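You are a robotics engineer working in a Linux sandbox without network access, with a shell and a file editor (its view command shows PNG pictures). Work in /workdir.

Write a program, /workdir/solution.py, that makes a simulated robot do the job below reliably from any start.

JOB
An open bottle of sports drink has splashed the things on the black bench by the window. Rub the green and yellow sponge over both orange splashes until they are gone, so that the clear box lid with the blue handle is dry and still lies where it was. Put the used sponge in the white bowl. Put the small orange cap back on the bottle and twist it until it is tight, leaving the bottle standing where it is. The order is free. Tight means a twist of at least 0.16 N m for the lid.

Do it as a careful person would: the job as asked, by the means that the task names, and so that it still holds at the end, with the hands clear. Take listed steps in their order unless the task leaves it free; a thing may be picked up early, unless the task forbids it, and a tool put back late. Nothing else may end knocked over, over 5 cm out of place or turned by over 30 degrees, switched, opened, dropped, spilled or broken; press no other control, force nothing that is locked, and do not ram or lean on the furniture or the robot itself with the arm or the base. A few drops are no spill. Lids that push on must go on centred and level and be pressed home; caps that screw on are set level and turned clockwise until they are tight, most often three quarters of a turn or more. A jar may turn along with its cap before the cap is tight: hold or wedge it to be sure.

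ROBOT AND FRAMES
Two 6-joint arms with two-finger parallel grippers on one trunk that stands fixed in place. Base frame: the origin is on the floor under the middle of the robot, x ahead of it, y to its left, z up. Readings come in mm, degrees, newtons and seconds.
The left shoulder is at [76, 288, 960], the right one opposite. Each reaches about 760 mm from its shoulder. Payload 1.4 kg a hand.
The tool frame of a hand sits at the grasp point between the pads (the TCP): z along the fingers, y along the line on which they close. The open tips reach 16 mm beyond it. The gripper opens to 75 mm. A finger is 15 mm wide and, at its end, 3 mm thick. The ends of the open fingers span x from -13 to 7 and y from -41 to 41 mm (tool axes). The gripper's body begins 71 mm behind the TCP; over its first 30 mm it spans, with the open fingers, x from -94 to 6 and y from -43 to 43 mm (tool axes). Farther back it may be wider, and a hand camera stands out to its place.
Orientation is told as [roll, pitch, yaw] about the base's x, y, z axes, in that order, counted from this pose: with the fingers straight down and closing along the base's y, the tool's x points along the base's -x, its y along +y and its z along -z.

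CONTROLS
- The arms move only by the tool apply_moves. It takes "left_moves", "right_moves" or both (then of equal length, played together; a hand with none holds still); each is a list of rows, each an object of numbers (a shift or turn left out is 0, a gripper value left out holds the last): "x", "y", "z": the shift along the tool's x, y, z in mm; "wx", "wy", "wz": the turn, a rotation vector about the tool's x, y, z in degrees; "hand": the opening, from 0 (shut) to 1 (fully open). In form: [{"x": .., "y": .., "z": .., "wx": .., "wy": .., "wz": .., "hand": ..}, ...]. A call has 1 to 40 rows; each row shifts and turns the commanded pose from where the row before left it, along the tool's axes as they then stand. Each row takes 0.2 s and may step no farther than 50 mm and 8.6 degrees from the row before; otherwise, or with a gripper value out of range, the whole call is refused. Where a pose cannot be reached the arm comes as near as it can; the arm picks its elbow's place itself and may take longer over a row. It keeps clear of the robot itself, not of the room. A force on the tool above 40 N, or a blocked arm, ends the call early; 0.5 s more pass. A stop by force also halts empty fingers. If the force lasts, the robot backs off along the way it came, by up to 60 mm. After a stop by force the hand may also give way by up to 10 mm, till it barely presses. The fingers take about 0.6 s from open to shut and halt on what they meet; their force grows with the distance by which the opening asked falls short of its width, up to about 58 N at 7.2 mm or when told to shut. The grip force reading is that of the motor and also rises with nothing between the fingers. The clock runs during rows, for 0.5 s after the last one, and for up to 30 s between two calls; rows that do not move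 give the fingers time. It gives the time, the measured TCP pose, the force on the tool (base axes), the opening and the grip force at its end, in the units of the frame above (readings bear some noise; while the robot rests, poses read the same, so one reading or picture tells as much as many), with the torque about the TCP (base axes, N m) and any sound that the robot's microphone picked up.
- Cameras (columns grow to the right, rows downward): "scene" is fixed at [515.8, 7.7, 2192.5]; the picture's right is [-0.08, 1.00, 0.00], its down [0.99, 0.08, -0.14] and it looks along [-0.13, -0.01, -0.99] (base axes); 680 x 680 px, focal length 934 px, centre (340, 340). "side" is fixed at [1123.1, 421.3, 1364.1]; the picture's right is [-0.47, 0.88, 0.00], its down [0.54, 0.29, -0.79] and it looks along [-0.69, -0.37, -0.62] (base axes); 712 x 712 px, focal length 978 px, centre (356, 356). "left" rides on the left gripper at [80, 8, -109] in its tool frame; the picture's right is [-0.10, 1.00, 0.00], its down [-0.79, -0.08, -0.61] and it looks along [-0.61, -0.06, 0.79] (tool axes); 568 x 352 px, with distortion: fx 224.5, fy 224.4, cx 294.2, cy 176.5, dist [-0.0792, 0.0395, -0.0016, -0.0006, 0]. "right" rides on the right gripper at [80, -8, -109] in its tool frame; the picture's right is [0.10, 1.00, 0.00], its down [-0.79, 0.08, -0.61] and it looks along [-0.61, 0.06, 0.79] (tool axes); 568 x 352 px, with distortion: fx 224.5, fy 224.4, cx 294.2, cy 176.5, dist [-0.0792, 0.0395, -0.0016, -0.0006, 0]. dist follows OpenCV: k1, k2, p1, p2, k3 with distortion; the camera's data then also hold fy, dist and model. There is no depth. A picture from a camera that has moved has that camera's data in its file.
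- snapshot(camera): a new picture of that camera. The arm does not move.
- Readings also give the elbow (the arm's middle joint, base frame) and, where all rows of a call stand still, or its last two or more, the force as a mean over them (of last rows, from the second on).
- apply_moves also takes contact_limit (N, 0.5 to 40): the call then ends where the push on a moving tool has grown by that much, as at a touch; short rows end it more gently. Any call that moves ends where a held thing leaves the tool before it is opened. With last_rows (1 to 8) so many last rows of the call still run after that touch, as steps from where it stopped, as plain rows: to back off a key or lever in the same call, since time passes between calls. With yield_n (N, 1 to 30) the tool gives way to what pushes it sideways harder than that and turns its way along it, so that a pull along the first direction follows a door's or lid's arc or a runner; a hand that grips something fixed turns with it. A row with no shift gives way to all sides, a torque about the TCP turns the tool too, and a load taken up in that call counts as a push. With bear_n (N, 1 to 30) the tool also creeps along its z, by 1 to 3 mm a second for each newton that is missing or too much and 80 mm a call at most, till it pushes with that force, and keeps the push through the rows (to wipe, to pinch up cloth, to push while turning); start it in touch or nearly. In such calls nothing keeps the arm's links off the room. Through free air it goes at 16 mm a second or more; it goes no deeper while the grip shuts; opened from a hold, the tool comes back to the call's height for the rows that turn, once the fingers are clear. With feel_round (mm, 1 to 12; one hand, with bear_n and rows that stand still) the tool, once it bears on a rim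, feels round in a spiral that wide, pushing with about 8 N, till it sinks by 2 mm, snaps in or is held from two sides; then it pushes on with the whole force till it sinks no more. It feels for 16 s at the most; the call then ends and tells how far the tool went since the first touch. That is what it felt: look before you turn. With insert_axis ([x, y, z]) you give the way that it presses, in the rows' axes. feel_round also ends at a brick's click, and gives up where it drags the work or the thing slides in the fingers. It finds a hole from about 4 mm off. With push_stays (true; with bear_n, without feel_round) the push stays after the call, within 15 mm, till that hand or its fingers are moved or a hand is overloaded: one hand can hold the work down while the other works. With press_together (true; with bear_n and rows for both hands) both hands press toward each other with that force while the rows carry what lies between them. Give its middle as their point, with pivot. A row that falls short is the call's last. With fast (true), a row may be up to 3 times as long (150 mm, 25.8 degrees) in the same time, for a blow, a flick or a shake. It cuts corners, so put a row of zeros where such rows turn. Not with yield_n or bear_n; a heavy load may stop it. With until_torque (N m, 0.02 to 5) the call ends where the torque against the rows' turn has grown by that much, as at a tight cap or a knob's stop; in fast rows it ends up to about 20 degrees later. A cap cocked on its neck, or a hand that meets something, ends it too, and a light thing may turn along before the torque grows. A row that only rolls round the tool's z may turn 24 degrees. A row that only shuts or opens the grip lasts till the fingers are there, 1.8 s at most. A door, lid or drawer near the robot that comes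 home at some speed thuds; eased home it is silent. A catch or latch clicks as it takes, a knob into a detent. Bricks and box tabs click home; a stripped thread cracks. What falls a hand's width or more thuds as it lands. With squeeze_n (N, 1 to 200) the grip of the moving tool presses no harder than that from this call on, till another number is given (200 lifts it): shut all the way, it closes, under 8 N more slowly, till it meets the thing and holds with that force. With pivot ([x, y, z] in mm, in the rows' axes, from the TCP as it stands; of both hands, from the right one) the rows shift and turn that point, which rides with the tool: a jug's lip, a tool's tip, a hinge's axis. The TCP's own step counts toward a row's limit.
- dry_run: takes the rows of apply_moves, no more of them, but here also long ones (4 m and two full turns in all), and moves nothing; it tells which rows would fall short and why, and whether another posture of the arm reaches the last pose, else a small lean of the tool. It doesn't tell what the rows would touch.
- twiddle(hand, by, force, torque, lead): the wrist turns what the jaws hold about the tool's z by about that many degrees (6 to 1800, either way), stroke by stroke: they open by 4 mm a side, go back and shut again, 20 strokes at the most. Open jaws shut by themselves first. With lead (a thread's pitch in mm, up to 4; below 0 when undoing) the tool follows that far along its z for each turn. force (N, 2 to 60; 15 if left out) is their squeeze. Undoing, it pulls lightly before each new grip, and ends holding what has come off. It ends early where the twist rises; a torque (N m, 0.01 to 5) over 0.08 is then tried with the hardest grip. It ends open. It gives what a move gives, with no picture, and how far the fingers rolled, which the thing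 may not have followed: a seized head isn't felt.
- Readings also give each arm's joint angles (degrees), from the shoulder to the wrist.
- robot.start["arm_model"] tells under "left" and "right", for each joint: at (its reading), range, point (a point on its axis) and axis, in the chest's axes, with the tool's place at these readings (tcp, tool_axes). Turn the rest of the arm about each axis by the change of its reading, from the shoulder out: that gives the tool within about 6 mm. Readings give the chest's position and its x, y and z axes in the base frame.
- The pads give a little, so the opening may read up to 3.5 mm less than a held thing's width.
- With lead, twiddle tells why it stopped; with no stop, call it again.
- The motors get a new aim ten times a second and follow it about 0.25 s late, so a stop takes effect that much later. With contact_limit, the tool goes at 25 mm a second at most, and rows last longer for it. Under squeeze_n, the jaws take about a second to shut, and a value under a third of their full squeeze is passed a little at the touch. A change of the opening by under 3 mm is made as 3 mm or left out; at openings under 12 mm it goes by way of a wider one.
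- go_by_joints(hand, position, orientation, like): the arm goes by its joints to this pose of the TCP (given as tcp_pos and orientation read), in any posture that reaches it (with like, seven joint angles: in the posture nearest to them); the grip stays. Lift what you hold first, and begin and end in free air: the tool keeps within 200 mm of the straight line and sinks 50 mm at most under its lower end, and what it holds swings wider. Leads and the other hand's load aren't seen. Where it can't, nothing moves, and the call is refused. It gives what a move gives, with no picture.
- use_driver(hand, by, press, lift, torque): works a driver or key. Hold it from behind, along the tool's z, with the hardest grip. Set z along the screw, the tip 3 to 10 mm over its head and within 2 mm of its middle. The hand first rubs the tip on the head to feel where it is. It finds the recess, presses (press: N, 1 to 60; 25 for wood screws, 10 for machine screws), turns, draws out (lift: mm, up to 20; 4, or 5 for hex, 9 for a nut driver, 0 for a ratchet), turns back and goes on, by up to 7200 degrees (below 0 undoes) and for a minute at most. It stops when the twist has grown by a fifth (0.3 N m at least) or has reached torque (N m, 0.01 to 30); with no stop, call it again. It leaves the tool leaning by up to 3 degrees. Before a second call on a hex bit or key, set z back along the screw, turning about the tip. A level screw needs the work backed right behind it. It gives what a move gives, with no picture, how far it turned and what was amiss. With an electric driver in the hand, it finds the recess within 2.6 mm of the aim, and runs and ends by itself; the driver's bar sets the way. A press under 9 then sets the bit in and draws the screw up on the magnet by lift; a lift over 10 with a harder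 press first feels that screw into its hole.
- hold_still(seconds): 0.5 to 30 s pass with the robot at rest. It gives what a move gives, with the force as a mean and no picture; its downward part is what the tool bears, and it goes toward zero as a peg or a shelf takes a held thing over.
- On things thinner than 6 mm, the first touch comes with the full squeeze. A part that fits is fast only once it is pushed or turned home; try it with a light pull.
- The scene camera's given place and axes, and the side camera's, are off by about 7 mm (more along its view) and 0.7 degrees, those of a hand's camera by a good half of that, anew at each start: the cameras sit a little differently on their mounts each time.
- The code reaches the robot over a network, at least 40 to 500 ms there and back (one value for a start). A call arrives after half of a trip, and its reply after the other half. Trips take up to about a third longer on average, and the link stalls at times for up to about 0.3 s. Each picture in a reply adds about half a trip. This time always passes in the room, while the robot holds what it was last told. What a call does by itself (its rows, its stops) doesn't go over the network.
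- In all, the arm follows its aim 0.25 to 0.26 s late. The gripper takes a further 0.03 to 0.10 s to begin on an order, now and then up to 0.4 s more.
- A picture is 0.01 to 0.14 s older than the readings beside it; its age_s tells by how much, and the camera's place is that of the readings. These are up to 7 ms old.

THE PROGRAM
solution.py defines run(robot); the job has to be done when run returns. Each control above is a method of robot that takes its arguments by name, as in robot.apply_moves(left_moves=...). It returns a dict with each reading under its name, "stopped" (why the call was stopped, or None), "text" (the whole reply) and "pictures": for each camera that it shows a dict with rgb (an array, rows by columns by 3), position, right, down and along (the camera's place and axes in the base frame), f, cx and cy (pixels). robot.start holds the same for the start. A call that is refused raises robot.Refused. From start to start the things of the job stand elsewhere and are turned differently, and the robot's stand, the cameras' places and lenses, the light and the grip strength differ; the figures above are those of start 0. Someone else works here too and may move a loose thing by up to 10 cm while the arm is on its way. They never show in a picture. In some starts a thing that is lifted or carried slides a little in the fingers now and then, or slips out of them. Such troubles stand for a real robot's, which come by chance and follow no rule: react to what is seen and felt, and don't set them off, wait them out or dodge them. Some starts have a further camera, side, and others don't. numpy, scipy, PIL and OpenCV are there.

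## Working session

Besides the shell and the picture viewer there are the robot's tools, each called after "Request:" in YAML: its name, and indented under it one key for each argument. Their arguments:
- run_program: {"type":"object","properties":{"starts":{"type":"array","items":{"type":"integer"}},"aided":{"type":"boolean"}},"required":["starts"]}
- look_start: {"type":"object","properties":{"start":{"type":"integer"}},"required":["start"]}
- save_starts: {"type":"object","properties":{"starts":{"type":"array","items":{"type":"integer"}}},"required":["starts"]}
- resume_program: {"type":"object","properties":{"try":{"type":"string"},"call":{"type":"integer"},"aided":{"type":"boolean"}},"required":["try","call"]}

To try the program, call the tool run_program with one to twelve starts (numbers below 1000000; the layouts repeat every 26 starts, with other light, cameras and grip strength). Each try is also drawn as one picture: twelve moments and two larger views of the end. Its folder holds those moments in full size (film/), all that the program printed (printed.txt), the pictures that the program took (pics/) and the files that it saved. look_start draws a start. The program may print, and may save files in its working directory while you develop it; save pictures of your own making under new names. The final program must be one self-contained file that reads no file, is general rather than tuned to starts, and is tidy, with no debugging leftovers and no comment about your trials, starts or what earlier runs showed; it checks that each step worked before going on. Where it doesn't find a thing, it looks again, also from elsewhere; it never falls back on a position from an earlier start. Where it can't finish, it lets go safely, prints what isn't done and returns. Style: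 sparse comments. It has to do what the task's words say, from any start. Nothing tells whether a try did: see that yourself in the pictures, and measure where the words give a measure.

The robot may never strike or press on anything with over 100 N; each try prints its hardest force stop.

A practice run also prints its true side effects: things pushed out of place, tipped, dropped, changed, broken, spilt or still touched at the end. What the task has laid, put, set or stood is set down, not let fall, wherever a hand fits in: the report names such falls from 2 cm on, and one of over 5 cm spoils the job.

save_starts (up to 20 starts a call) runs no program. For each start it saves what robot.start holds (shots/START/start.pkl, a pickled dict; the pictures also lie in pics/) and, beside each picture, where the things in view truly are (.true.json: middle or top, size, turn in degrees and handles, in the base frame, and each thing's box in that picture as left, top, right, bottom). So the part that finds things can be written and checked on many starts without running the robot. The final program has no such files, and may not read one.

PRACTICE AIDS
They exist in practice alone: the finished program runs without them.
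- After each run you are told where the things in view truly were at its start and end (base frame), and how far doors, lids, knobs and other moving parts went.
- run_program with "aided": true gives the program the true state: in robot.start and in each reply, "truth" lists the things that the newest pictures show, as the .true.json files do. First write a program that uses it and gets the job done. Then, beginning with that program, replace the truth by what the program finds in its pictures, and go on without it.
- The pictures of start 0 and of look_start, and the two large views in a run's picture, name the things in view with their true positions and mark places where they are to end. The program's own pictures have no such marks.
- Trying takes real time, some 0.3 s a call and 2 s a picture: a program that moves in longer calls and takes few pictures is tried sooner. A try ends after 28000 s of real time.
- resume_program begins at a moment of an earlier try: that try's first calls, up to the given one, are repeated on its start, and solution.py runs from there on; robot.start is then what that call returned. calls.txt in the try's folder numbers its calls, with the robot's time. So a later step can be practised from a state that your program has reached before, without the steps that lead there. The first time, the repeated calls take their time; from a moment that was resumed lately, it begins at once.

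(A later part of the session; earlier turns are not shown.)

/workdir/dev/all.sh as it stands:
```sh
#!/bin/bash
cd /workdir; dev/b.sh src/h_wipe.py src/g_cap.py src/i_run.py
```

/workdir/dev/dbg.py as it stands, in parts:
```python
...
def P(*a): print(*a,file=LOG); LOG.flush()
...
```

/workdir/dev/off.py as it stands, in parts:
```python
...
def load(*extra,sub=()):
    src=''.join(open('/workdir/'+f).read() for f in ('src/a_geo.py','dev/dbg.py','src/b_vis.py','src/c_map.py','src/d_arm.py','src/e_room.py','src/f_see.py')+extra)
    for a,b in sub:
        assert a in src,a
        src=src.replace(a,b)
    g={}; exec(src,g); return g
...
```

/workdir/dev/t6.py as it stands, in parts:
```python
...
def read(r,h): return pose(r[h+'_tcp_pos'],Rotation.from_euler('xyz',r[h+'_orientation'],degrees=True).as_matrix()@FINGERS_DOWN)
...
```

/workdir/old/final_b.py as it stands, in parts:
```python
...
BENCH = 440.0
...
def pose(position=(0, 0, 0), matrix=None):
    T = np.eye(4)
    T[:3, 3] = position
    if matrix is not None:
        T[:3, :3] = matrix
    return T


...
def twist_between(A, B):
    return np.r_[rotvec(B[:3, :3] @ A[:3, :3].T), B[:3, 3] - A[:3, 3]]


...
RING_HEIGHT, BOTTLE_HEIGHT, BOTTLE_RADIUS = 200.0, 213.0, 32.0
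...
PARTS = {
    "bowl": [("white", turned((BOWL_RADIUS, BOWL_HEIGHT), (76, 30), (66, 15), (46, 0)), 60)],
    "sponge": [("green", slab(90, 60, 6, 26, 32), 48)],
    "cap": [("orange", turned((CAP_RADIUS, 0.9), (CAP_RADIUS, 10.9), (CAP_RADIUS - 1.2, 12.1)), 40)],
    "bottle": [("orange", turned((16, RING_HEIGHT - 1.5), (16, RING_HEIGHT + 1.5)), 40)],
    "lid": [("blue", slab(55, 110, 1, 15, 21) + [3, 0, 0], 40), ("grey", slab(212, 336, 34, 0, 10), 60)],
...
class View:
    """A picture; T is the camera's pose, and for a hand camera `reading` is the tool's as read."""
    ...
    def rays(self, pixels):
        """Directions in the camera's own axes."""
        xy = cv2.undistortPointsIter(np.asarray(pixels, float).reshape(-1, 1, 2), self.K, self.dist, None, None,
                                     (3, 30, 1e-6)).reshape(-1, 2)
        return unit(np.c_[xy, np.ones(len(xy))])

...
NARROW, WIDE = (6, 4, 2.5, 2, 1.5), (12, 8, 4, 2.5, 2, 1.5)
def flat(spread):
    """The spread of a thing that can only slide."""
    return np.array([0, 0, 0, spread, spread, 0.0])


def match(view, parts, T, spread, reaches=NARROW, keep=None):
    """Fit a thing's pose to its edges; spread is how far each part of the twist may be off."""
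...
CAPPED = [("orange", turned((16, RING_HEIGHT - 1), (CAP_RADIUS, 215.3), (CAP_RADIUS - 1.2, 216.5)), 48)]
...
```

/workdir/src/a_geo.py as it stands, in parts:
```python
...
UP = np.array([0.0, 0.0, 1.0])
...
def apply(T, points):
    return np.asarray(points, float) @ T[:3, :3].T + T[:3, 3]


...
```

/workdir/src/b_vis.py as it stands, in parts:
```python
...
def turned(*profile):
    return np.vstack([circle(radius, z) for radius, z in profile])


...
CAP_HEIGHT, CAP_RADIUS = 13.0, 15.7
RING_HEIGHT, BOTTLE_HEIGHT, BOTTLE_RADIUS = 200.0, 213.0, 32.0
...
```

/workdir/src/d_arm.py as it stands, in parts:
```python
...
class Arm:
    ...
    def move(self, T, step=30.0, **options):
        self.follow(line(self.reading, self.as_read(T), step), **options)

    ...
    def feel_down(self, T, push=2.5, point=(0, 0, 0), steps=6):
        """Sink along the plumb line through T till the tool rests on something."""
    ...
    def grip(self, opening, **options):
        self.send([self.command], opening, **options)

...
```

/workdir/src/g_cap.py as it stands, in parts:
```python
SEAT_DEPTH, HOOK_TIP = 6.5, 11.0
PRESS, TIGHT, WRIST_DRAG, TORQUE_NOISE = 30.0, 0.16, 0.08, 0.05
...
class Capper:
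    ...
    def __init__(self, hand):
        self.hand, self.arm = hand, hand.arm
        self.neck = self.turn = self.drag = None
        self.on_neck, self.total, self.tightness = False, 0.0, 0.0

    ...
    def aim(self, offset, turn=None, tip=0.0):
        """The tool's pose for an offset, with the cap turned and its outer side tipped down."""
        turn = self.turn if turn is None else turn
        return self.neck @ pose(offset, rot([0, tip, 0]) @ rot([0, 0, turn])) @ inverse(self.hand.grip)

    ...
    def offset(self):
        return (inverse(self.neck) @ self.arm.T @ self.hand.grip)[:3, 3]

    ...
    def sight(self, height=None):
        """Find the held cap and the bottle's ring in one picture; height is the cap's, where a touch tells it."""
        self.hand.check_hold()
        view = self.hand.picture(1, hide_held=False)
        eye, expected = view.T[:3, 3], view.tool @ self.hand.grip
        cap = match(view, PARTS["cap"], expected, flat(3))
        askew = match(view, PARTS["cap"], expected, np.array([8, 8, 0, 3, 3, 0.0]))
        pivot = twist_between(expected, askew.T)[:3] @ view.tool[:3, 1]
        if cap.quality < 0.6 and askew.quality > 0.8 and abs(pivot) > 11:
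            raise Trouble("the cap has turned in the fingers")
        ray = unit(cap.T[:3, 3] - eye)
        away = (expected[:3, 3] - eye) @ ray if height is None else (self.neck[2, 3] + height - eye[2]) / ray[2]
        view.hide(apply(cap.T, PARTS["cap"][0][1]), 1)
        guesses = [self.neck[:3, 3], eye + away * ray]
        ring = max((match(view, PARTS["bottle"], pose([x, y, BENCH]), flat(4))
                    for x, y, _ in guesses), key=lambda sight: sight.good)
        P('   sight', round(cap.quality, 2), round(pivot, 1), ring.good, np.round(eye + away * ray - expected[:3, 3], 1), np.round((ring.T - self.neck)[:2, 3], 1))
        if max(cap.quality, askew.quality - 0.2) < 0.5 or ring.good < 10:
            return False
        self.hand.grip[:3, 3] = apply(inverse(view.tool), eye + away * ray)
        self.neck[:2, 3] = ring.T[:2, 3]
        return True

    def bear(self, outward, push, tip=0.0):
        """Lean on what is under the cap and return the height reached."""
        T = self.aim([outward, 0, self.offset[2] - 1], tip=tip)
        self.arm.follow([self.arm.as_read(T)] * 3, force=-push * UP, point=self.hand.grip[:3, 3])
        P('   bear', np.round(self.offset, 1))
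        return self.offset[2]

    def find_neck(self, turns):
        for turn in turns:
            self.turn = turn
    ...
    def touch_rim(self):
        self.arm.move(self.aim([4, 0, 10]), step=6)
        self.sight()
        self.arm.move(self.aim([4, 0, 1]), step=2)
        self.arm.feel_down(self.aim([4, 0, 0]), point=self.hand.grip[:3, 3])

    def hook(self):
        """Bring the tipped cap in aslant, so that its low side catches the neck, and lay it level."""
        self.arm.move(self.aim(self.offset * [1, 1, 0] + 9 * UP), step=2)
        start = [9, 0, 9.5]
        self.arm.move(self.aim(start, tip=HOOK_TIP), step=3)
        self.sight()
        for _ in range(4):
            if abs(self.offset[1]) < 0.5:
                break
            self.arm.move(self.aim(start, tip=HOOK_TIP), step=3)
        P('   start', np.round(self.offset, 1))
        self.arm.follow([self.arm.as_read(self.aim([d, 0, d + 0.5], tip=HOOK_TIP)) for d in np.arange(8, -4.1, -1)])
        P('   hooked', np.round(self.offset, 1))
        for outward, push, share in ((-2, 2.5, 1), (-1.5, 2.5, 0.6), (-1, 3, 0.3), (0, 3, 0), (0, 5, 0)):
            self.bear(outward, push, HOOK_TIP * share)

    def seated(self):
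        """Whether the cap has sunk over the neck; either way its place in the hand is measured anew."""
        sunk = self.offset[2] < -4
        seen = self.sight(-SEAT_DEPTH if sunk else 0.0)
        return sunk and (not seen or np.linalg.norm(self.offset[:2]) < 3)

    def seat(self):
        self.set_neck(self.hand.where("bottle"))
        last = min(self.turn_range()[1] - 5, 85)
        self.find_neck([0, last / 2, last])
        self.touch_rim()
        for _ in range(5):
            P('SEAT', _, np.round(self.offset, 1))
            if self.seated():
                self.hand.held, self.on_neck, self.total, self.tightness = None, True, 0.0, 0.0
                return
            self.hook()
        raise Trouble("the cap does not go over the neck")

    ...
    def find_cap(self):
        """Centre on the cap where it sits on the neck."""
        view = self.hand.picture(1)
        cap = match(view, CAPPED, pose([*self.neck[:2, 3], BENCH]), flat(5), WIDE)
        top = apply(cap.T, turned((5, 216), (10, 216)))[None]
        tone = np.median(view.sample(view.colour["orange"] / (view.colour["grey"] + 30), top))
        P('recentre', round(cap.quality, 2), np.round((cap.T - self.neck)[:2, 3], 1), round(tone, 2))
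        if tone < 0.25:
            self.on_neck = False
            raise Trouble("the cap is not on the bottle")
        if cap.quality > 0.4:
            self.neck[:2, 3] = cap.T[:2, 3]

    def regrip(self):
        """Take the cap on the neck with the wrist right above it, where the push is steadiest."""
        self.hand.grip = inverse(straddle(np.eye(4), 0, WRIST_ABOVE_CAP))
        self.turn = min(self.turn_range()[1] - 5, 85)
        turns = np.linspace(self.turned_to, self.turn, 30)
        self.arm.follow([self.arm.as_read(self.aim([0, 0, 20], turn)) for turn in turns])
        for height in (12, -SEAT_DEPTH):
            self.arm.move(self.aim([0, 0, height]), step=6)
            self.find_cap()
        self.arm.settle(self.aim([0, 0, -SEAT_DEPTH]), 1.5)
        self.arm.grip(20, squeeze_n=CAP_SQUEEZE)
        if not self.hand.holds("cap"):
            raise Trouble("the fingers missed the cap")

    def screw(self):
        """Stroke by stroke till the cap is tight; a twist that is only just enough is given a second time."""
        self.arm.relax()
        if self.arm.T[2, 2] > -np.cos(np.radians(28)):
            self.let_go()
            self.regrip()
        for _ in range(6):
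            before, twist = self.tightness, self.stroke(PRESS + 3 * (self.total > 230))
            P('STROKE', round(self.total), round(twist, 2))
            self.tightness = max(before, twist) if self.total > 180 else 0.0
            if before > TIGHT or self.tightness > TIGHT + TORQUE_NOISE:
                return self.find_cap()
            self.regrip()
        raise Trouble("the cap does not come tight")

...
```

```bash
cd /workdir && cat > dev/t36.py <<'E'
import sys,pickle,json,cv2,numpy as np
g={}; exec(open('/workdir/old/final_b.py').read(),g); globals().update({k:v for k,v in g.items() if not k.startswith('__')})
D=pickle.load(open('/workdir/dev/caps.pkl','rb'))
def mk(d):
    T=d['T']; v=View('right',dict(rgb=d['rgb'],right=T[:3,0],down=T[:3,1],along=T[:3,2],position=T[:3,3],f=d['f'],cx=d['K'][0,2]+.5,cy=d['K'][1,2]+.5,fy=d['K'][1,1],dist=d['dist']))
    v.clear=d['clear'].copy(); return v
def cocked():
    out=[]
    for n in (200,202,224,226,246,248,285,287,315,317,331):
        p=json.load(open(f'/workdir/runs/042_start686305/pics/{n}_right.json')); p['rgb']=cv2.imread(f'/workdir/runs/042_start686305/pics/{n}_right.png')[...,::-1]
        v=View('right',p)
        # as-read axes are off; turn them by what the survey found on the same start
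        ref=[d for d in D if d['run']=='043_start686305'][0]
        m=(v.colour['orange']>60).astype('uint8'); m[:70]=0; m[:,:200]=0; m[:,400:]=0
        m=cv2.morphologyEx(m,cv2.MORPH_OPEN,np.ones((9,9))); y,x=np.nonzero(m); ray=v.T[:3,:3]@v.rays([[x.mean(),y.mean()]])[0]
        c=v.T[:3,3]+ray*(651-v.T[2,3])/ray[2]
        out.append((f'042 {n}',v,pose([c[0],c[1],653])))
    return out
def measure(v,neck):
    cap=match(v,CAPPED,pose([*neck[:2,3],BENCH]),flat(5),WIDE)
    free=match(v,CAPPED,cap.T,np.array([0,0,0,5,5,5.]),NARROW)
    start=free.T@pose([0,0,RING_HEIGHT+4.5])
    a=match(v,PARTS['cap'],start,np.array([8,8,0,3,3,3.]),NARROW)
    tw=twist_between(start,a.T)
    return cap,free,a,tw
if __name__=='__main__':
    items=[(f"{d['run'][2:]} {d['total']:.0f} z{d['truth']['centre'][2]:.0f}",mk(d),d['neck']) for d in D]+cocked()
    for name,v,neck in items:
        cap,free,a,tw=measure(v,neck)
        print(name.ljust(28),'%.2f %.2f dz%5.1f | %.2f tilt%5.1f'%(cap.quality,free.quality,free.T[2,3]-BENCH,a.quality,np.linalg.norm(tw[:2])),np.round(tw,1))
E
python dev/t36.py > dev/o36.txt; tail -32 dev/o36.txt; echo; sort -k5,5n dev/o36.txt | head -20; echo; sed 's/tilt/tilt /' dev/o36.txt | awk '{for(i=1;i<=NF;i++) if($i=="tilt") print $(i+1), $0}' | sort -rn | head -20
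```

```text
1_start3378 165 z651         0.75 0.92 dz  1.8 | 0.93 tilt  2.2 [ 1.9 -1.1 -0.   0.   2.  -1.2]
1_start3378 269 z650         1.00 1.00 dz -1.0 | 0.88 tilt 17.9 [17.9 -0.3  0.  -0.1 -4.9  3.5]
1_start3378 269 z650         0.96 1.00 dz -0.5 | 0.85 tilt 18.6 [18.5  1.9  0.   0.  -4.2  2. ]
1_start3378 281 z650         0.98 1.00 dz -0.8 | 0.82 tilt 17.2 [16.7 -4.5  0.  -1.3 -4.8  3.8]
3_start686305 167 z651       0.77 1.00 dz -2.9 | 0.78 tilt 17.9 [17.8  1.4  0.   0.4 -5.2  4.2]
3_start686305 167 z651       0.78 0.85 dz -1.4 | 0.85 tilt  2.0 [ 1.7  1.1 -0.  -0.4  2.4 -1.6]
3_start686305 272 z650       0.50 1.00 dz -4.8 | 0.88 tilt 16.6 [16.5  1.5  0.   0.4 -5.2  3.9]
3_start686305 272 z650       0.46 0.92 dz -4.2 | 0.80 tilt 18.9 [18.9 -0.5 -0.   0.3 -4.3  2.4]
3_start686305 284 z650       0.54 1.00 dz -4.7 | 0.88 tilt 16.5 [16.4 -1.4  0.  -0.7 -5.3  4.4]
3_start686331 161 z652       0.85 0.90 dz -2.1 | 0.65 tilt  9.2 [ 8.9  2.3 -0.  -0.3  0.9 -0.6]
3_start686331 161 z652       0.71 0.75 dz -0.7 | 0.88 tilt  1.5 [ 1.5  0.2 -0.  -0.4  2.7 -1.9]
3_start686331 295 z650       0.50 0.98 dz -3.9 | 0.90 tilt 18.3 [18.3  1.1  0.   0.4 -4.2  2.9]
3_start686331 295 z650       0.46 0.92 dz -3.6 | 0.80 tilt 17.6 [17.1  4.   0.   0.2 -4.5  2.2]
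3_start686331 308 z650       0.44 1.00 dz -4.6 | 0.85 tilt 16.8 [16.6 -2.8  0.  -0.7 -4.5  3.4]
3_start686357 56 z653        0.83 0.88 dz  0.7 | 0.97 tilt  1.8 [ 0.6  1.8  0.  -0.4  2.8 -1.8]
3_start686357 56 z653        0.60 0.65 dz  3.5 | 0.82 tilt  1.6 [ 1.4  0.8 -0.  -0.6  4.4 -3. ]
3_start686357 217 z651       0.88 1.00 dz -2.2 | 0.85 tilt 18.7 [18.6  1.8  0.   0.4 -5.   4.1]
3_start686357 217 z651       0.75 0.85 dz -0.9 | 0.85 tilt  1.2 [ 1.   0.6 -0.  -0.3  2.  -1.4]
3_start686357 318 z650       0.60 0.98 dz -4.3 | 0.93 tilt 16.7 [16.5  2.3  0.   0.3 -4.5  3.3]
3_start686357 318 z650       0.60 0.96 dz -3.5 | 0.80 tilt 19.0 [19.   0.8  0.   0.2 -4.3  2.5]
3_start686357 331 z650       0.52 1.00 dz -4.4 | 0.93 tilt 17.0 [16.2 -5.3 -0.  -0.6 -5.1  4.4]
042 200                      0.48 0.65 dz  5.1 | 0.65 tilt 15.3 [15.1  2.3  0.   0.3 -5.   3.2]
042 202                      0.42 0.56 dz  5.7 | 0.68 tilt 19.1 [18.5  4.8  0.   0.4 -4.1  2.1]
042 224                      0.42 0.50 dz  7.7 | 0.65 tilt 14.2 [  5.7 -13.    0.   -0.7   3.2  -2.4]
042 226                      0.42 0.48 dz  6.4 | 0.68 tilt 20.4 [ 11.6 -16.8   0.   -0.8   6.2  -3.7]
042 246                      0.44 0.54 dz  6.1 | 0.88 tilt 19.8 [  3.5 -19.5   0.   -0.2   4.9  -3.1]
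042 248                      0.40 0.52 dz  3.9 | 0.88 tilt 21.7 [  5.8 -20.9   0.   -0.2   6.2  -2.7]
042 285                      0.83 0.83 dz -1.1 | 0.78 tilt 18.0 [17.9  1.2 -0.   0.4 -4.7  3.3]
042 287                      0.79 0.81 dz -0.9 | 0.82 tilt  4.8 [ 3.1 -3.7 -0.  -0.5  2.8 -2.1]
042 315                      0.60 0.92 dz -3.5 | 0.90 tilt 19.0 [18.8 -2.8 -0.   0.7 -4.4  3.1]
042 317                      0.58 0.88 dz -3.1 | 0.82 tilt 21.6 [21.1 -4.7  0.   0.4 -3.6  1.7]
042 331                      0.73 0.96 dz -3.8 | 0.85 tilt 18.6 [18.5 -2.  -0.  -0.3 -4.7  3.7]

042 200                      0.48 0.65 dz  5.1 | 0.65 tilt 15.3 [15.1  2.3  0.   0.3 -5.   3.2]
042 202                      0.42 0.56 dz  5.7 | 0.68 tilt 19.1 [18.5  4.8  0.   0.4 -4.1  2.1]
042 224                      0.42 0.50 dz  7.7 | 0.65 tilt 14.2 [  5.7 -13.    0.   -0.7   3.2  -2.4]
042 226                      0.42 0.48 dz  6.4 | 0.68 tilt 20.4 [ 11.6 -16.8   0.   -0.8   6.2  -3.7]
042 246                      0.44 0.54 dz  6.1 | 0.88 tilt 19.8 [  3.5 -19.5   0.   -0.2   4.9  -3.1]
042 248                      0.40 0.52 dz  3.9 | 0.88 tilt 21.7 [  5.8 -20.9   0.   -0.2   6.2  -2.7]
042 285                      0.83 0.83 dz -1.1 | 0.78 tilt 18.0 [17.9  1.2 -0.   0.4 -4.7  3.3]
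042 287                      0.79 0.81 dz -0.9 | 0.82 tilt  4.8 [ 3.1 -3.7 -0.  -0.5  2.8 -2.1]
042 315                      0.60 0.92 dz -3.5 | 0.90 tilt 19.0 [18.8 -2.8 -0.   0.7 -4.4  3.1]
042 317                      0.58 0.88 dz -3.1 | 0.82 tilt 21.6 [21.1 -4.7  0.   0.4 -3.6  1.7]
042 331                      0.73 0.96 dz -3.8 | 0.85 tilt 18.6 [18.5 -2.  -0.  -0.3 -4.7  3.7]
3_start686357 56 z653        0.60 0.65 dz  3.5 | 0.82 tilt  1.6 [ 1.4  0.8 -0.  -0.6  4.4 -3. ]
0_start2316 167 z651         0.71 0.71 dz  0.3 | 0.78 tilt  1.1 [ 1.1  0.2 -0.  -0.7  1.8 -1.1]
9_start1493 164 z651         0.69 0.73 dz  2.6 | 0.78 tilt  2.5 [ 2.2  1.3 -0.  -0.4  2.3 -1.3]
1_start3120 160 z651         0.77 0.75 dz  1.2 | 0.85 tilt  1.9 [ 1.8  0.5 -0.  -0.5  2.1 -1.5]
3_start686331 161 z652       0.71 0.75 dz -0.7 | 0.88 tilt  1.5 [ 1.5  0.2 -0.  -0.4  2.7 -1.9]
1_start3235 166 z651         0.77 0.77 dz  1.0 | 0.90 tilt  3.4 [ 2.8  1.9 -0.  -0.3  2.5 -1.3]
9_start1206 160 z651         0.77 0.77 dz  0.3 | 0.90 tilt  2.0 [ 1.4 -1.4 -0.  -0.9  2.2 -1.7]
9_start1370 165 z651         0.75 0.77 dz  0.7 | 0.85 tilt  2.9 [ 2.8  0.9 -0.  -0.7  2.8 -1.8]
0_start2263 167 z651         0.73 0.79 dz -0.8 | 0.90 tilt  2.3 [ 2.1  1.1 -0.  -0.6  2.3 -1.5]

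21.7 042 248                      0.40 0.52 dz  3.9 | 0.88 tilt  21.7 [  5.8 -20.9   0.   -0.2   6.2  -2.7]
21.6 042 317                      0.58 0.88 dz -3.1 | 0.82 tilt  21.6 [21.1 -4.7  0.   0.4 -3.6  1.7]
21.5 0_start2316 270 z650         0.67 0.83 dz -2.1 | 0.68 tilt  21.5 [21.5  0.3  0.   0.5 -2.9  1. ]
20.4 042 226                      0.42 0.48 dz  6.4 | 0.68 tilt  20.4 [ 11.6 -16.8   0.   -0.8   6.2  -3.7]
20.3 1_start3351 268 z650         0.75 0.83 dz -1.6 | 0.75 tilt  20.3 [19.9  4.3 -0.   0.3 -3.6  1.5]
20.2 0_start2188 167 z651         0.96 0.98 dz -0.1 | 0.80 tilt  20.2 [20.2  0.4 -0.   0.6 -4.5  3.2]
20.1 1_start3179 266 z650         0.75 0.92 dz -2.1 | 0.78 tilt  20.1 [19.1  6.4 -0.   1.3 -3.6  1.8]
20.0 9_start1124 168 z651         0.98 0.98 dz  0.3 | 0.78 tilt  20.0 [19.9 -1.6 -0.   0.2 -5.2  4.2]
20.0 9_start1042 264 z650         0.79 0.90 dz -1.9 | 0.75 tilt  20.0 [19.7  3.   0.   0.7 -3.5  1.5]
20.0 0_start2300 262 z650         0.83 0.94 dz -1.1 | 0.75 tilt  20.0 [19.7 -3.9 -0.  -0.3 -4.2  2.4]
19.9 9_start1042 160 z651         1.00 1.00 dz  0.1 | 0.80 tilt  19.9 [19.9  0.1 -0.   1.3 -4.8  3.7]
19.8 9_start1493 261 z650         0.83 0.90 dz  0.2 | 0.72 tilt  19.8 [19.3 -4.3 -0.  -0.3 -4.1  2.5]
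19.8 042 246                      0.44 0.54 dz  6.1 | 0.88 tilt  19.8 [  3.5 -19.5   0.   -0.2   4.9  -3.1]
19.6 1_start3179 164 z651         0.90 0.92 dz  0.1 | 0.85 tilt  19.6 [15.3 12.2  0.   1.8 -5.   4.2]
19.5 1_start3323 265 z650         0.58 0.90 dz -2.6 | 0.78 tilt  19.5 [18.3  6.8 -0.   0.9 -3.6  1.5]
19.5 1_start3235 166 z651         0.90 0.92 dz  1.1 | 0.82 tilt  19.5 [18.6 -5.9 -0.  -0.1 -5.   4. ]
19.5 1_start3208 160 z651         0.98 1.00 dz  0.3 | 0.80 tilt  19.5 [16.8 10.1  0.   1.7 -5.   4.2]
19.5 0_start2255 167 z651         0.81 0.90 dz  1.2 | 0.80 tilt  19.5 [18.4  6.3  0.  -0.5 -5.3  4.1]
19.5 0_start2218 268 z650         0.77 0.96 dz -2.0 | 0.80 tilt  19.5 [19.5 -1.2 -0.   0.3 -4.1  2.2]
19.4 1_start3265 164 z651         0.85 0.90 dz  0.2 | 0.82 tilt  19.4 [19.2 -2.6 -0.   0.5 -4.1  3.2]
```

```bash
cd /workdir && cat > dev/t37.py <<'E'
exec(open('/workdir/dev/t36.py').read().split("if __name__")[0])
V=[(d,mk(d)) for d in D]; C=cocked()
for dz in (0,-0.5,-1.0):
  for reaches in (NARROW,(2.5,2,1.5)):
    M=[("orange", turned((16, RING_HEIGHT - 1), (CAP_RADIUS, 215.3+dz), (CAP_RADIUS - 1.2, 216.5+dz)), 48)]
    def q(v,neck):
        cap=match(v,M,pose([*neck[:2,3],BENCH]),flat(5),WIDE)
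        return match(v,M,cap.T,np.array([0,0,0,5,5,5.]),reaches).quality
    Q=[(d['run'],round(d['total']),d['truth']['centre'][2],q(v,d['neck'])) for d,v in V]
    home=[x for x in Q if x[2]<=650]; pairs={}
    for r,t,z,a in home: pairs.setdefault((r,t),[]).append(a)
    best=sorted(max(a) for a in pairs.values() if len(a)==2)
    print(dz,len(reaches),'home singles',np.round(sorted(x[3] for x in home)[:5],2),'pairs',np.round(best[:4],2),'z651',np.round(np.percentile([x[3] for x in Q if x[2]==651],[0,50,100]),2),'z652+',np.round([x[3] for x in Q if x[2]>651],2),'cocked',np.round([q(v,n) for _,v,n in C],2))
E
python dev/t37.py
```

```text
0 5 home singles [0.83 0.83 0.85 0.88 0.9 ] pairs [0.94 0.94 0.94 0.98] z651 [0.71 0.9  1.  ] z652+ [0.9  0.75 0.88 0.65] cocked [0.65 0.56 0.5  0.48 0.54 0.52 0.83 0.81 0.92 0.88 0.96]
0 3 home singles [0.83 0.83 0.85 0.88 0.9 ] pairs [0.94 0.94 0.94 0.98] z651 [0.71 0.9  1.  ] z652+ [0.9  0.75 0.88 0.58] cocked [0.65 0.5  0.48 0.42 0.48 0.5  0.83 0.81 0.92 0.88 0.96]
-0.5 5 home singles [0.79 0.81 0.81 0.83 0.83] pairs [0.92 0.94 0.94 0.96] z651 [0.65 0.81 1.  ] z652+ [0.88 0.71 0.79 0.6 ] cocked [0.67 0.52 0.5  0.5  0.54 0.5  0.83 0.79 0.92 0.83 0.94]
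-0.5 3 home singles [0.79 0.79 0.81 0.83 0.83] pairs [0.92 0.94 0.94 0.96] z651 [0.65 0.82 1.  ] z652+ [0.88 0.73 0.79 0.69] cocked [0.62 0.46 0.46 0.35 0.46 0.42 0.83 0.79 0.92 0.83 0.94]
-1.0 5 home singles [0.73 0.75 0.75 0.77 0.77] pairs [0.85 0.88 0.94 0.94] z651 [0.58 0.77 1.  ] z652+ [0.83 0.67 0.67 0.65] cocked [0.62 0.48 0.48 0.48 0.54 0.5  0.83 0.75 0.88 0.83 0.94]
-1.0 3 home singles [0.73 0.73 0.73 0.75 0.75] pairs [0.85 0.88 0.94 0.94] z651 [0.58 0.77 1.  ] z652+ [0.83 0.67 0.69 0.69] cocked [0.58 0.5  0.44 0.35 0.46 0.42 0.83 0.75 0.88 0.83 0.94]
```

```bash
cd /workdir && cat > dev/t38.py <<'E'
exec(open('/workdir/dev/t36.py').read().split("if __name__")[0])
import re
R=[]
for run in dict.fromkeys(d['run'] for d in D):
    L=open(f'/workdir/runs/{run}/log.txt').read().split('\n')
    i=next(k for k,l in enumerate(L) if l.startswith('SEAT')); z=float(re.findall(r'\[(.*)\]',L[i])[0].split()[2])
    last=next(l for l in L[i::-1] if l.startswith('#') and '(' in l); c=[float(x) for x in re.findall(r'\(([-\d.,]+)\)',last)[0].split(',')]
    if c[2]<656: z+=6.5
    dz=[];err=[]
    for d in D:
        if d['run']==run and d['truth']['centre'][2]<=650:
            v=mk(d); cap=match(v,CAPPED,pose([*d['neck'][:2,3],BENCH]),flat(5),WIDE)
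            f=match(v,CAPPED,cap.T,np.array([0,0,0,30,30,30.])); dz.append(f.T[2,3]-BENCH)
            err.append(v.T[2,3]-d['tool'][2,3])
    R.append((z,np.mean(dz))); print(run,round(z,1),np.round(dz,1))
R=np.array(R); print(np.corrcoef(R.T)[0,1],np.polyfit(*R.T,1),R.std(0),R.mean(0),(R[:,1]-R[:,0]).std())
E
python dev/t38.py
```

```text
039_start1042 -2.3 [-2.  -2.  -2.2 -1.7 -2. ]
039_start1124 0.3 [-2.1 -1.3 -2.5]
039_start1206 -1.9 [-2.6 -3.1 -1.4]
039_start1329 -0.2 [-3.2 -3.7 -2.4]
039_start1370 0.7 [-1.6 -1.6 -1.9]
039_start1411 -2.1 [-2.5 -2.3 -2.4]
039_start1452 -0.1 [-1.  -1.6 -0.2]
039_start1493 1.2 [1.6 0.3 1.4]
040_start2083 -1.2 [-3.4 -4.1 -2.6]
040_start2126 -3.0 [-4.3 -4.7 -3.6]
040_start2141 -4.4 [-5.  -4.  -5.  -4.2 -5.2]
040_start2163 -3.4 [-2.5 -2.5 -2.3]
040_start2188 0.1 [-2.2 -1.7 -2.3]
040_start2218 -2.2 [-1.9 -2.1 -2.1]
040_start2255 0.6 [-0.5 -0.8 -0.6]
040_start2263 -1.9 [-3.5 -3.3 -3.1]
040_start2300 -0.1 [-2.  -1.2 -1.5]
040_start2316 -1.0 [-3.1 -2.2 -2.5]
041_start3120 -0.4 [-2.6 -1.8 -2. ]
041_start3152 0.7 [-1.6 -1.4 -1.3]
041_start3179 -1.7 [-2.5 -2.2 -1.4]
041_start3208 -1.5 [-1.9 -1.4 -1.3]
041_start3235 -0.4 [-0.5 -0.8 -0.3]
041_start3265 -0.6 [-1.6 -2.6 -2.2]
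041_start3292 -0.9 [-1.2 -1.3 -0.3]
041_start3323 0.6 [-2.6 -2.7 -2.9]
041_start3351 -0.8 [-1.6 -1.7 -1.7]
041_start3378 0.7 [-1.1 -0.5 -0.8]
043_start686305 -2.8 [-5.  -4.3 -4.9]
043_start686331 -4.7 [-4.  -3.7 -4.7]
043_start686357 -4.1 [-4.5 -3.6 -4.6]
0.7486043461390919 [ 0.60715152 -1.51203198] [1.58861716 1.28843938] [-1.18709677 -2.23277959] 1.057940690141597
```

```bash
cd /workdir && python - <<'E'
p='src/g_cap.py'; s=open(p).read()
def rep(a,b):
    global s
    assert s.count(a)==1,(s.count(a),a)
    s=s.replace(a,b)
rep("SEAT_DEPTH, HOOK_TIP = 6.5, 11.0","SEAT_DEPTH, OFF_CENTRE, HOOK_TIP = 6.5, 8.0, 11.0")
rep("self.on_neck, self.total, self.tightness = False, 0.0, 0.0","self.on_neck = self.level = False\n        self.total = self.tightness = 0.0")
rep("""pose([x, y, BENCH]), flat(4))
""","""pose([x, y, self.neck[2, 3] - BOTTLE_HEIGHT]), flat(4))
""")
rep('''        """Lean on what is under the cap and return the height reached."""
''','''        """Lean on what is under the cap."""
''')
rep("""        P('   bear', np.round(self.offset, 1))
        return self.offset[2]
""","""        P('   bear', np.round(self.offset, 1))

    def lift(self):
        self.arm.move(self.aim(self.offset * [1, 1, 0] + 9 * UP), step=2)
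""")
rep("""        self.arm.move(self.aim([4, 0, 10]), step=6)
        self.sight()
        self.arm.move(self.aim([4, 0, 1]), step=2)
        self.arm.feel_down(self.aim([4, 0, 0]), point=self.hand.grip[:3, 3])
""",'''        """Rest the cap on the rim, too far out to sink over it; the height tells how far away the neck is."""
        self.arm.move(self.aim([OFF_CENTRE, 0, 10]), step=6)
        self.sight()
        self.arm.move(self.aim([OFF_CENTRE, 0, 1]), step=2)
        self.arm.feel_down(self.aim([OFF_CENTRE, 0, 0]), point=self.hand.grip[:3, 3])
        P('RIM', np.round(self.offset, 1))
        ray = self.neck[:3, 3] - apply(self.arm.T, self.arm.mount[:3, 3])
        self.neck[:3, 3] += ray * self.offset[2] / ray[2]
        self.lift()
''')
rep("""        self.arm.move(self.aim(self.offset * [1, 1, 0] + 9 * UP), step=2)
        start = [9, 0, 9.5]
""","""        start = [9, 0, 9.5]
""")
rep('''        """Whether the cap has sunk over the neck; either way its place in the hand is measured anew."""
        sunk = self.offset[2] < -4
        seen = self.sight(-SEAT_DEPTH if sunk else 0.0)
        return sunk and (not seen or np.linalg.norm(self.offset[:2]) < 3)
''','''        sunk = abs(self.offset[2] + SEAT_DEPTH) < 2.7
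        return sunk and (not self.sight(-SEAT_DEPTH) or np.linalg.norm(self.offset[:2]) < 3)
''')
rep("""        self.touch_rim()
        for _ in range(5):
            P('SEAT', _, np.round(self.offset, 1))
            if self.seated():
                self.hand.held, self.on_neck, self.total, self.tightness = None, True, 0.0, 0.0
                return
            self.hook()
""","""        for _ in range(4):
            self.touch_rim()
            self.hook()
            P('SEAT', _, np.round(self.offset, 1))
            if self.seated():
                P('SEATED', np.round(self.offset, 1))
                self.hand.held, self.on_neck, self.total, self.tightness = None, True, 0.0, 0.0
                return
            self.lift()
""")
rep('''"""Centre on the cap where it sits on the neck."""''','''"""Centre on the cap where it sits on the neck; returns whether it sits level."""''')
rep("pose([*self.neck[:2, 3], BENCH]), flat(5), WIDE)","pose(self.neck[:3, 3] - BOTTLE_HEIGHT * UP), flat(5), WIDE)")
rep("""            self.neck[:2, 3] = cap.T[:2, 3]
""","""            self.neck[:2, 3] = cap.T[:2, 3]
        P('LEVEL', round(match(view, CAPPED, cap.T, np.array([0, 0, 0, 5, 5, 5.0])).quality, 2))
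        return match(view, CAPPED, cap.T, np.array([0, 0, 0, 5, 5, 5.0])).quality > 0.72
""")
rep("""        for height in (12, -SEAT_DEPTH):
            self.arm.move(self.aim([0, 0, height]), step=6)
            self.find_cap()
""","""        self.level = False
        for height in (12, -SEAT_DEPTH):
            self.arm.move(self.aim([0, 0, height]), step=6)
            self.level |= self.find_cap()
""")
rep('''        """Stroke by stroke till the cap is tight; a twist that is only just enough is given a second time."""''',
'''        """Stroke by stroke till the cap is tight; a twist that is only just enough is given a second time.
        A cocked cap resists as well, so the twist counts only on a level one."""''')
rep("if self.total > 180 else 0.0","if self.level and self.total > 180 else 0.0")
rep("                return self.find_cap()\n","                self.find_cap()\n                return\n")
open(p,'w').write(s)
E
sed -n 186,250p src/g_cap.py; dev/all.sh
```

```text
            at_once = len(felt) == 2 and np.mean(felt) > drag + TIGHT + TORQUE_NOISE
            if at_once or len(felt) > 2 and np.mean(felt[-3:]) > usual + 0.085:
                break
        P('TORQUES', round(idle, 2), round(drag, 2), np.round(felt, 2).tolist())
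        if len(felt) > 7:
            self.drag = np.mean(felt[:5])
        for share in (0.5, 0.25, 0.1, 0):
            self.twist([0] * 2, share * push)
        self.let_go()
        return np.mean(sorted(felt)[-2:]) - drag if 1 < len(felt) < 5 else 0.0

    def let_go(self):
        self.arm.grip(48)
        self.arm.move(shifted(self.arm.T, 25 * UP), step=8)

    def find_cap(self):
        """Centre on the cap where it sits on the neck; returns whether it sits level."""
        view = self.hand.picture(1)
        cap = match(view, CAPPED, pose(self.neck[:3, 3] - BOTTLE_HEIGHT * UP), flat(5), WIDE)
        top = apply(cap.T, turned((5, 216), (10, 216)))[None]
        tone = np.median(view.sample(view.colour["orange"] / (view.colour["grey"] + 30), top))
        P('recentre', round(cap.quality, 2), np.round((cap.T - self.neck)[:2, 3], 1), round(tone, 2))
        if tone < 0.25:
            self.on_neck = False
            raise Trouble("the cap is not on the bottle")
        if cap.quality > 0.4:
            self.neck[:2, 3] = cap.T[:2, 3]
        P('LEVEL', round(match(view, CAPPED, cap.T, np.array([0, 0, 0, 5, 5, 5.0])).quality, 2))
        return match(view, CAPPED, cap.T, np.array([0, 0, 0, 5, 5, 5.0])).quality > 0.72

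    def regrip(self):
        """Take the cap on the neck with the wrist right above it, where the push is steadiest."""
        self.hand.grip = inverse(straddle(np.eye(4), 0, WRIST_ABOVE_CAP))
        self.turn = min(self.turn_range()[1] - 5, 85)
        turns = np.linspace(self.turned_to, self.turn, 30)
        self.arm.follow([self.arm.as_read(self.aim([0, 0, 20], turn)) for turn in turns])
        self.level = False
        for height in (12, -SEAT_DEPTH):
            self.arm.move(self.aim([0, 0, height]), step=6)
            self.level |= self.find_cap()
        self.arm.settle(self.aim([0, 0, -SEAT_DEPTH]), 1.5)
        self.arm.grip(20, squeeze_n=CAP_SQUEEZE)
        if not self.hand.holds("cap"):
            raise Trouble("the fingers missed the cap")

    def screw(self):
        """Stroke by stroke till the cap is tight; a twist that is only just enough is given a second time.
        A cocked cap resists as well, so the twist counts only on a level one."""
        self.arm.relax()
        if self.arm.T[2, 2] > -np.cos(np.radians(28)):
            self.let_go()
            self.regrip()
        for _ in range(6):
            before, twist = self.tightness, self.stroke(PRESS + 3 * (self.total > 230))
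            P('STROKE', round(self.total), round(twist, 2))
            self.tightness = max(before, twist) if self.level and self.total > 180 else 0.0
            if before > TIGHT or self.tightness > TIGHT + TORQUE_NOISE:
                self.find_cap()
                return
            self.regrip()
        raise Trouble("the cap does not come tight")

    def work(self):
        hand = self.hand
        if self.on_neck:
1574 solution.py
```

```bash
cd /workdir && python - <<'E'
p='src/g_cap.py'; s=open(p).read()
a="            self.tightness = max(before, twist) if self.level and self.total > 180 else 0.0\n"
assert a in s
s=s.replace(a,"            if self.level and self.total > 180:\n                self.tightness = max(before, twist)\n")
open(p,'w').write(s)
E
dev/all.sh; cat > dev/seat.py <<'E'
import glob,re,sys
for d in sorted(sum([glob.glob(f'/workdir/runs/{r}_*') for r in sys.argv[1:]],[])):
    L=open(d+'/log.txt').read().split('\n'); last=None; out=[]; first=None; mx=0; tl=0
    for i,l in enumerate(L):
        m=re.findall(r'\(([-\d.,]+)\)',l) if l.startswith('#') else None
        if m and len(m)==2:
            last=[[float(x) for x in t.split(',')] for t in m]
            if first and len(last[1])>4: tl=max(tl,last[1][4])
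        if l.startswith(('SEAT','RIM')):
            c,b=last; first=first or b
            out.append(re.sub(' +',' ',l)+(f" ({c[0]-b[0]:.0f},{c[1]-b[1]:.0f},{c[2]-660:.0f},t{c[4] if len(c)>4 else 0:.0f})" if not l.startswith('SEATED') else ''))
    g=[l.split()[2:] for l in L if re.match(r'grasp \d',l)]
    print(d.split('/')[-1].ljust(16),g[-1:],' | '.join(out))
    print('      strokes',[' '.join(l.split()[1:]) for l in L if l.startswith('STROKE')],'level',' '.join(l.split()[1] for l in L if l.startswith('LEVEL')),'bottle',[round(a-b) for a,b in zip(last[1],first)] if first else None,'maxtilt',tl,[l for l in L if l.startswith('TROUBLE')])
E
```

```text
1575 solution.py
```

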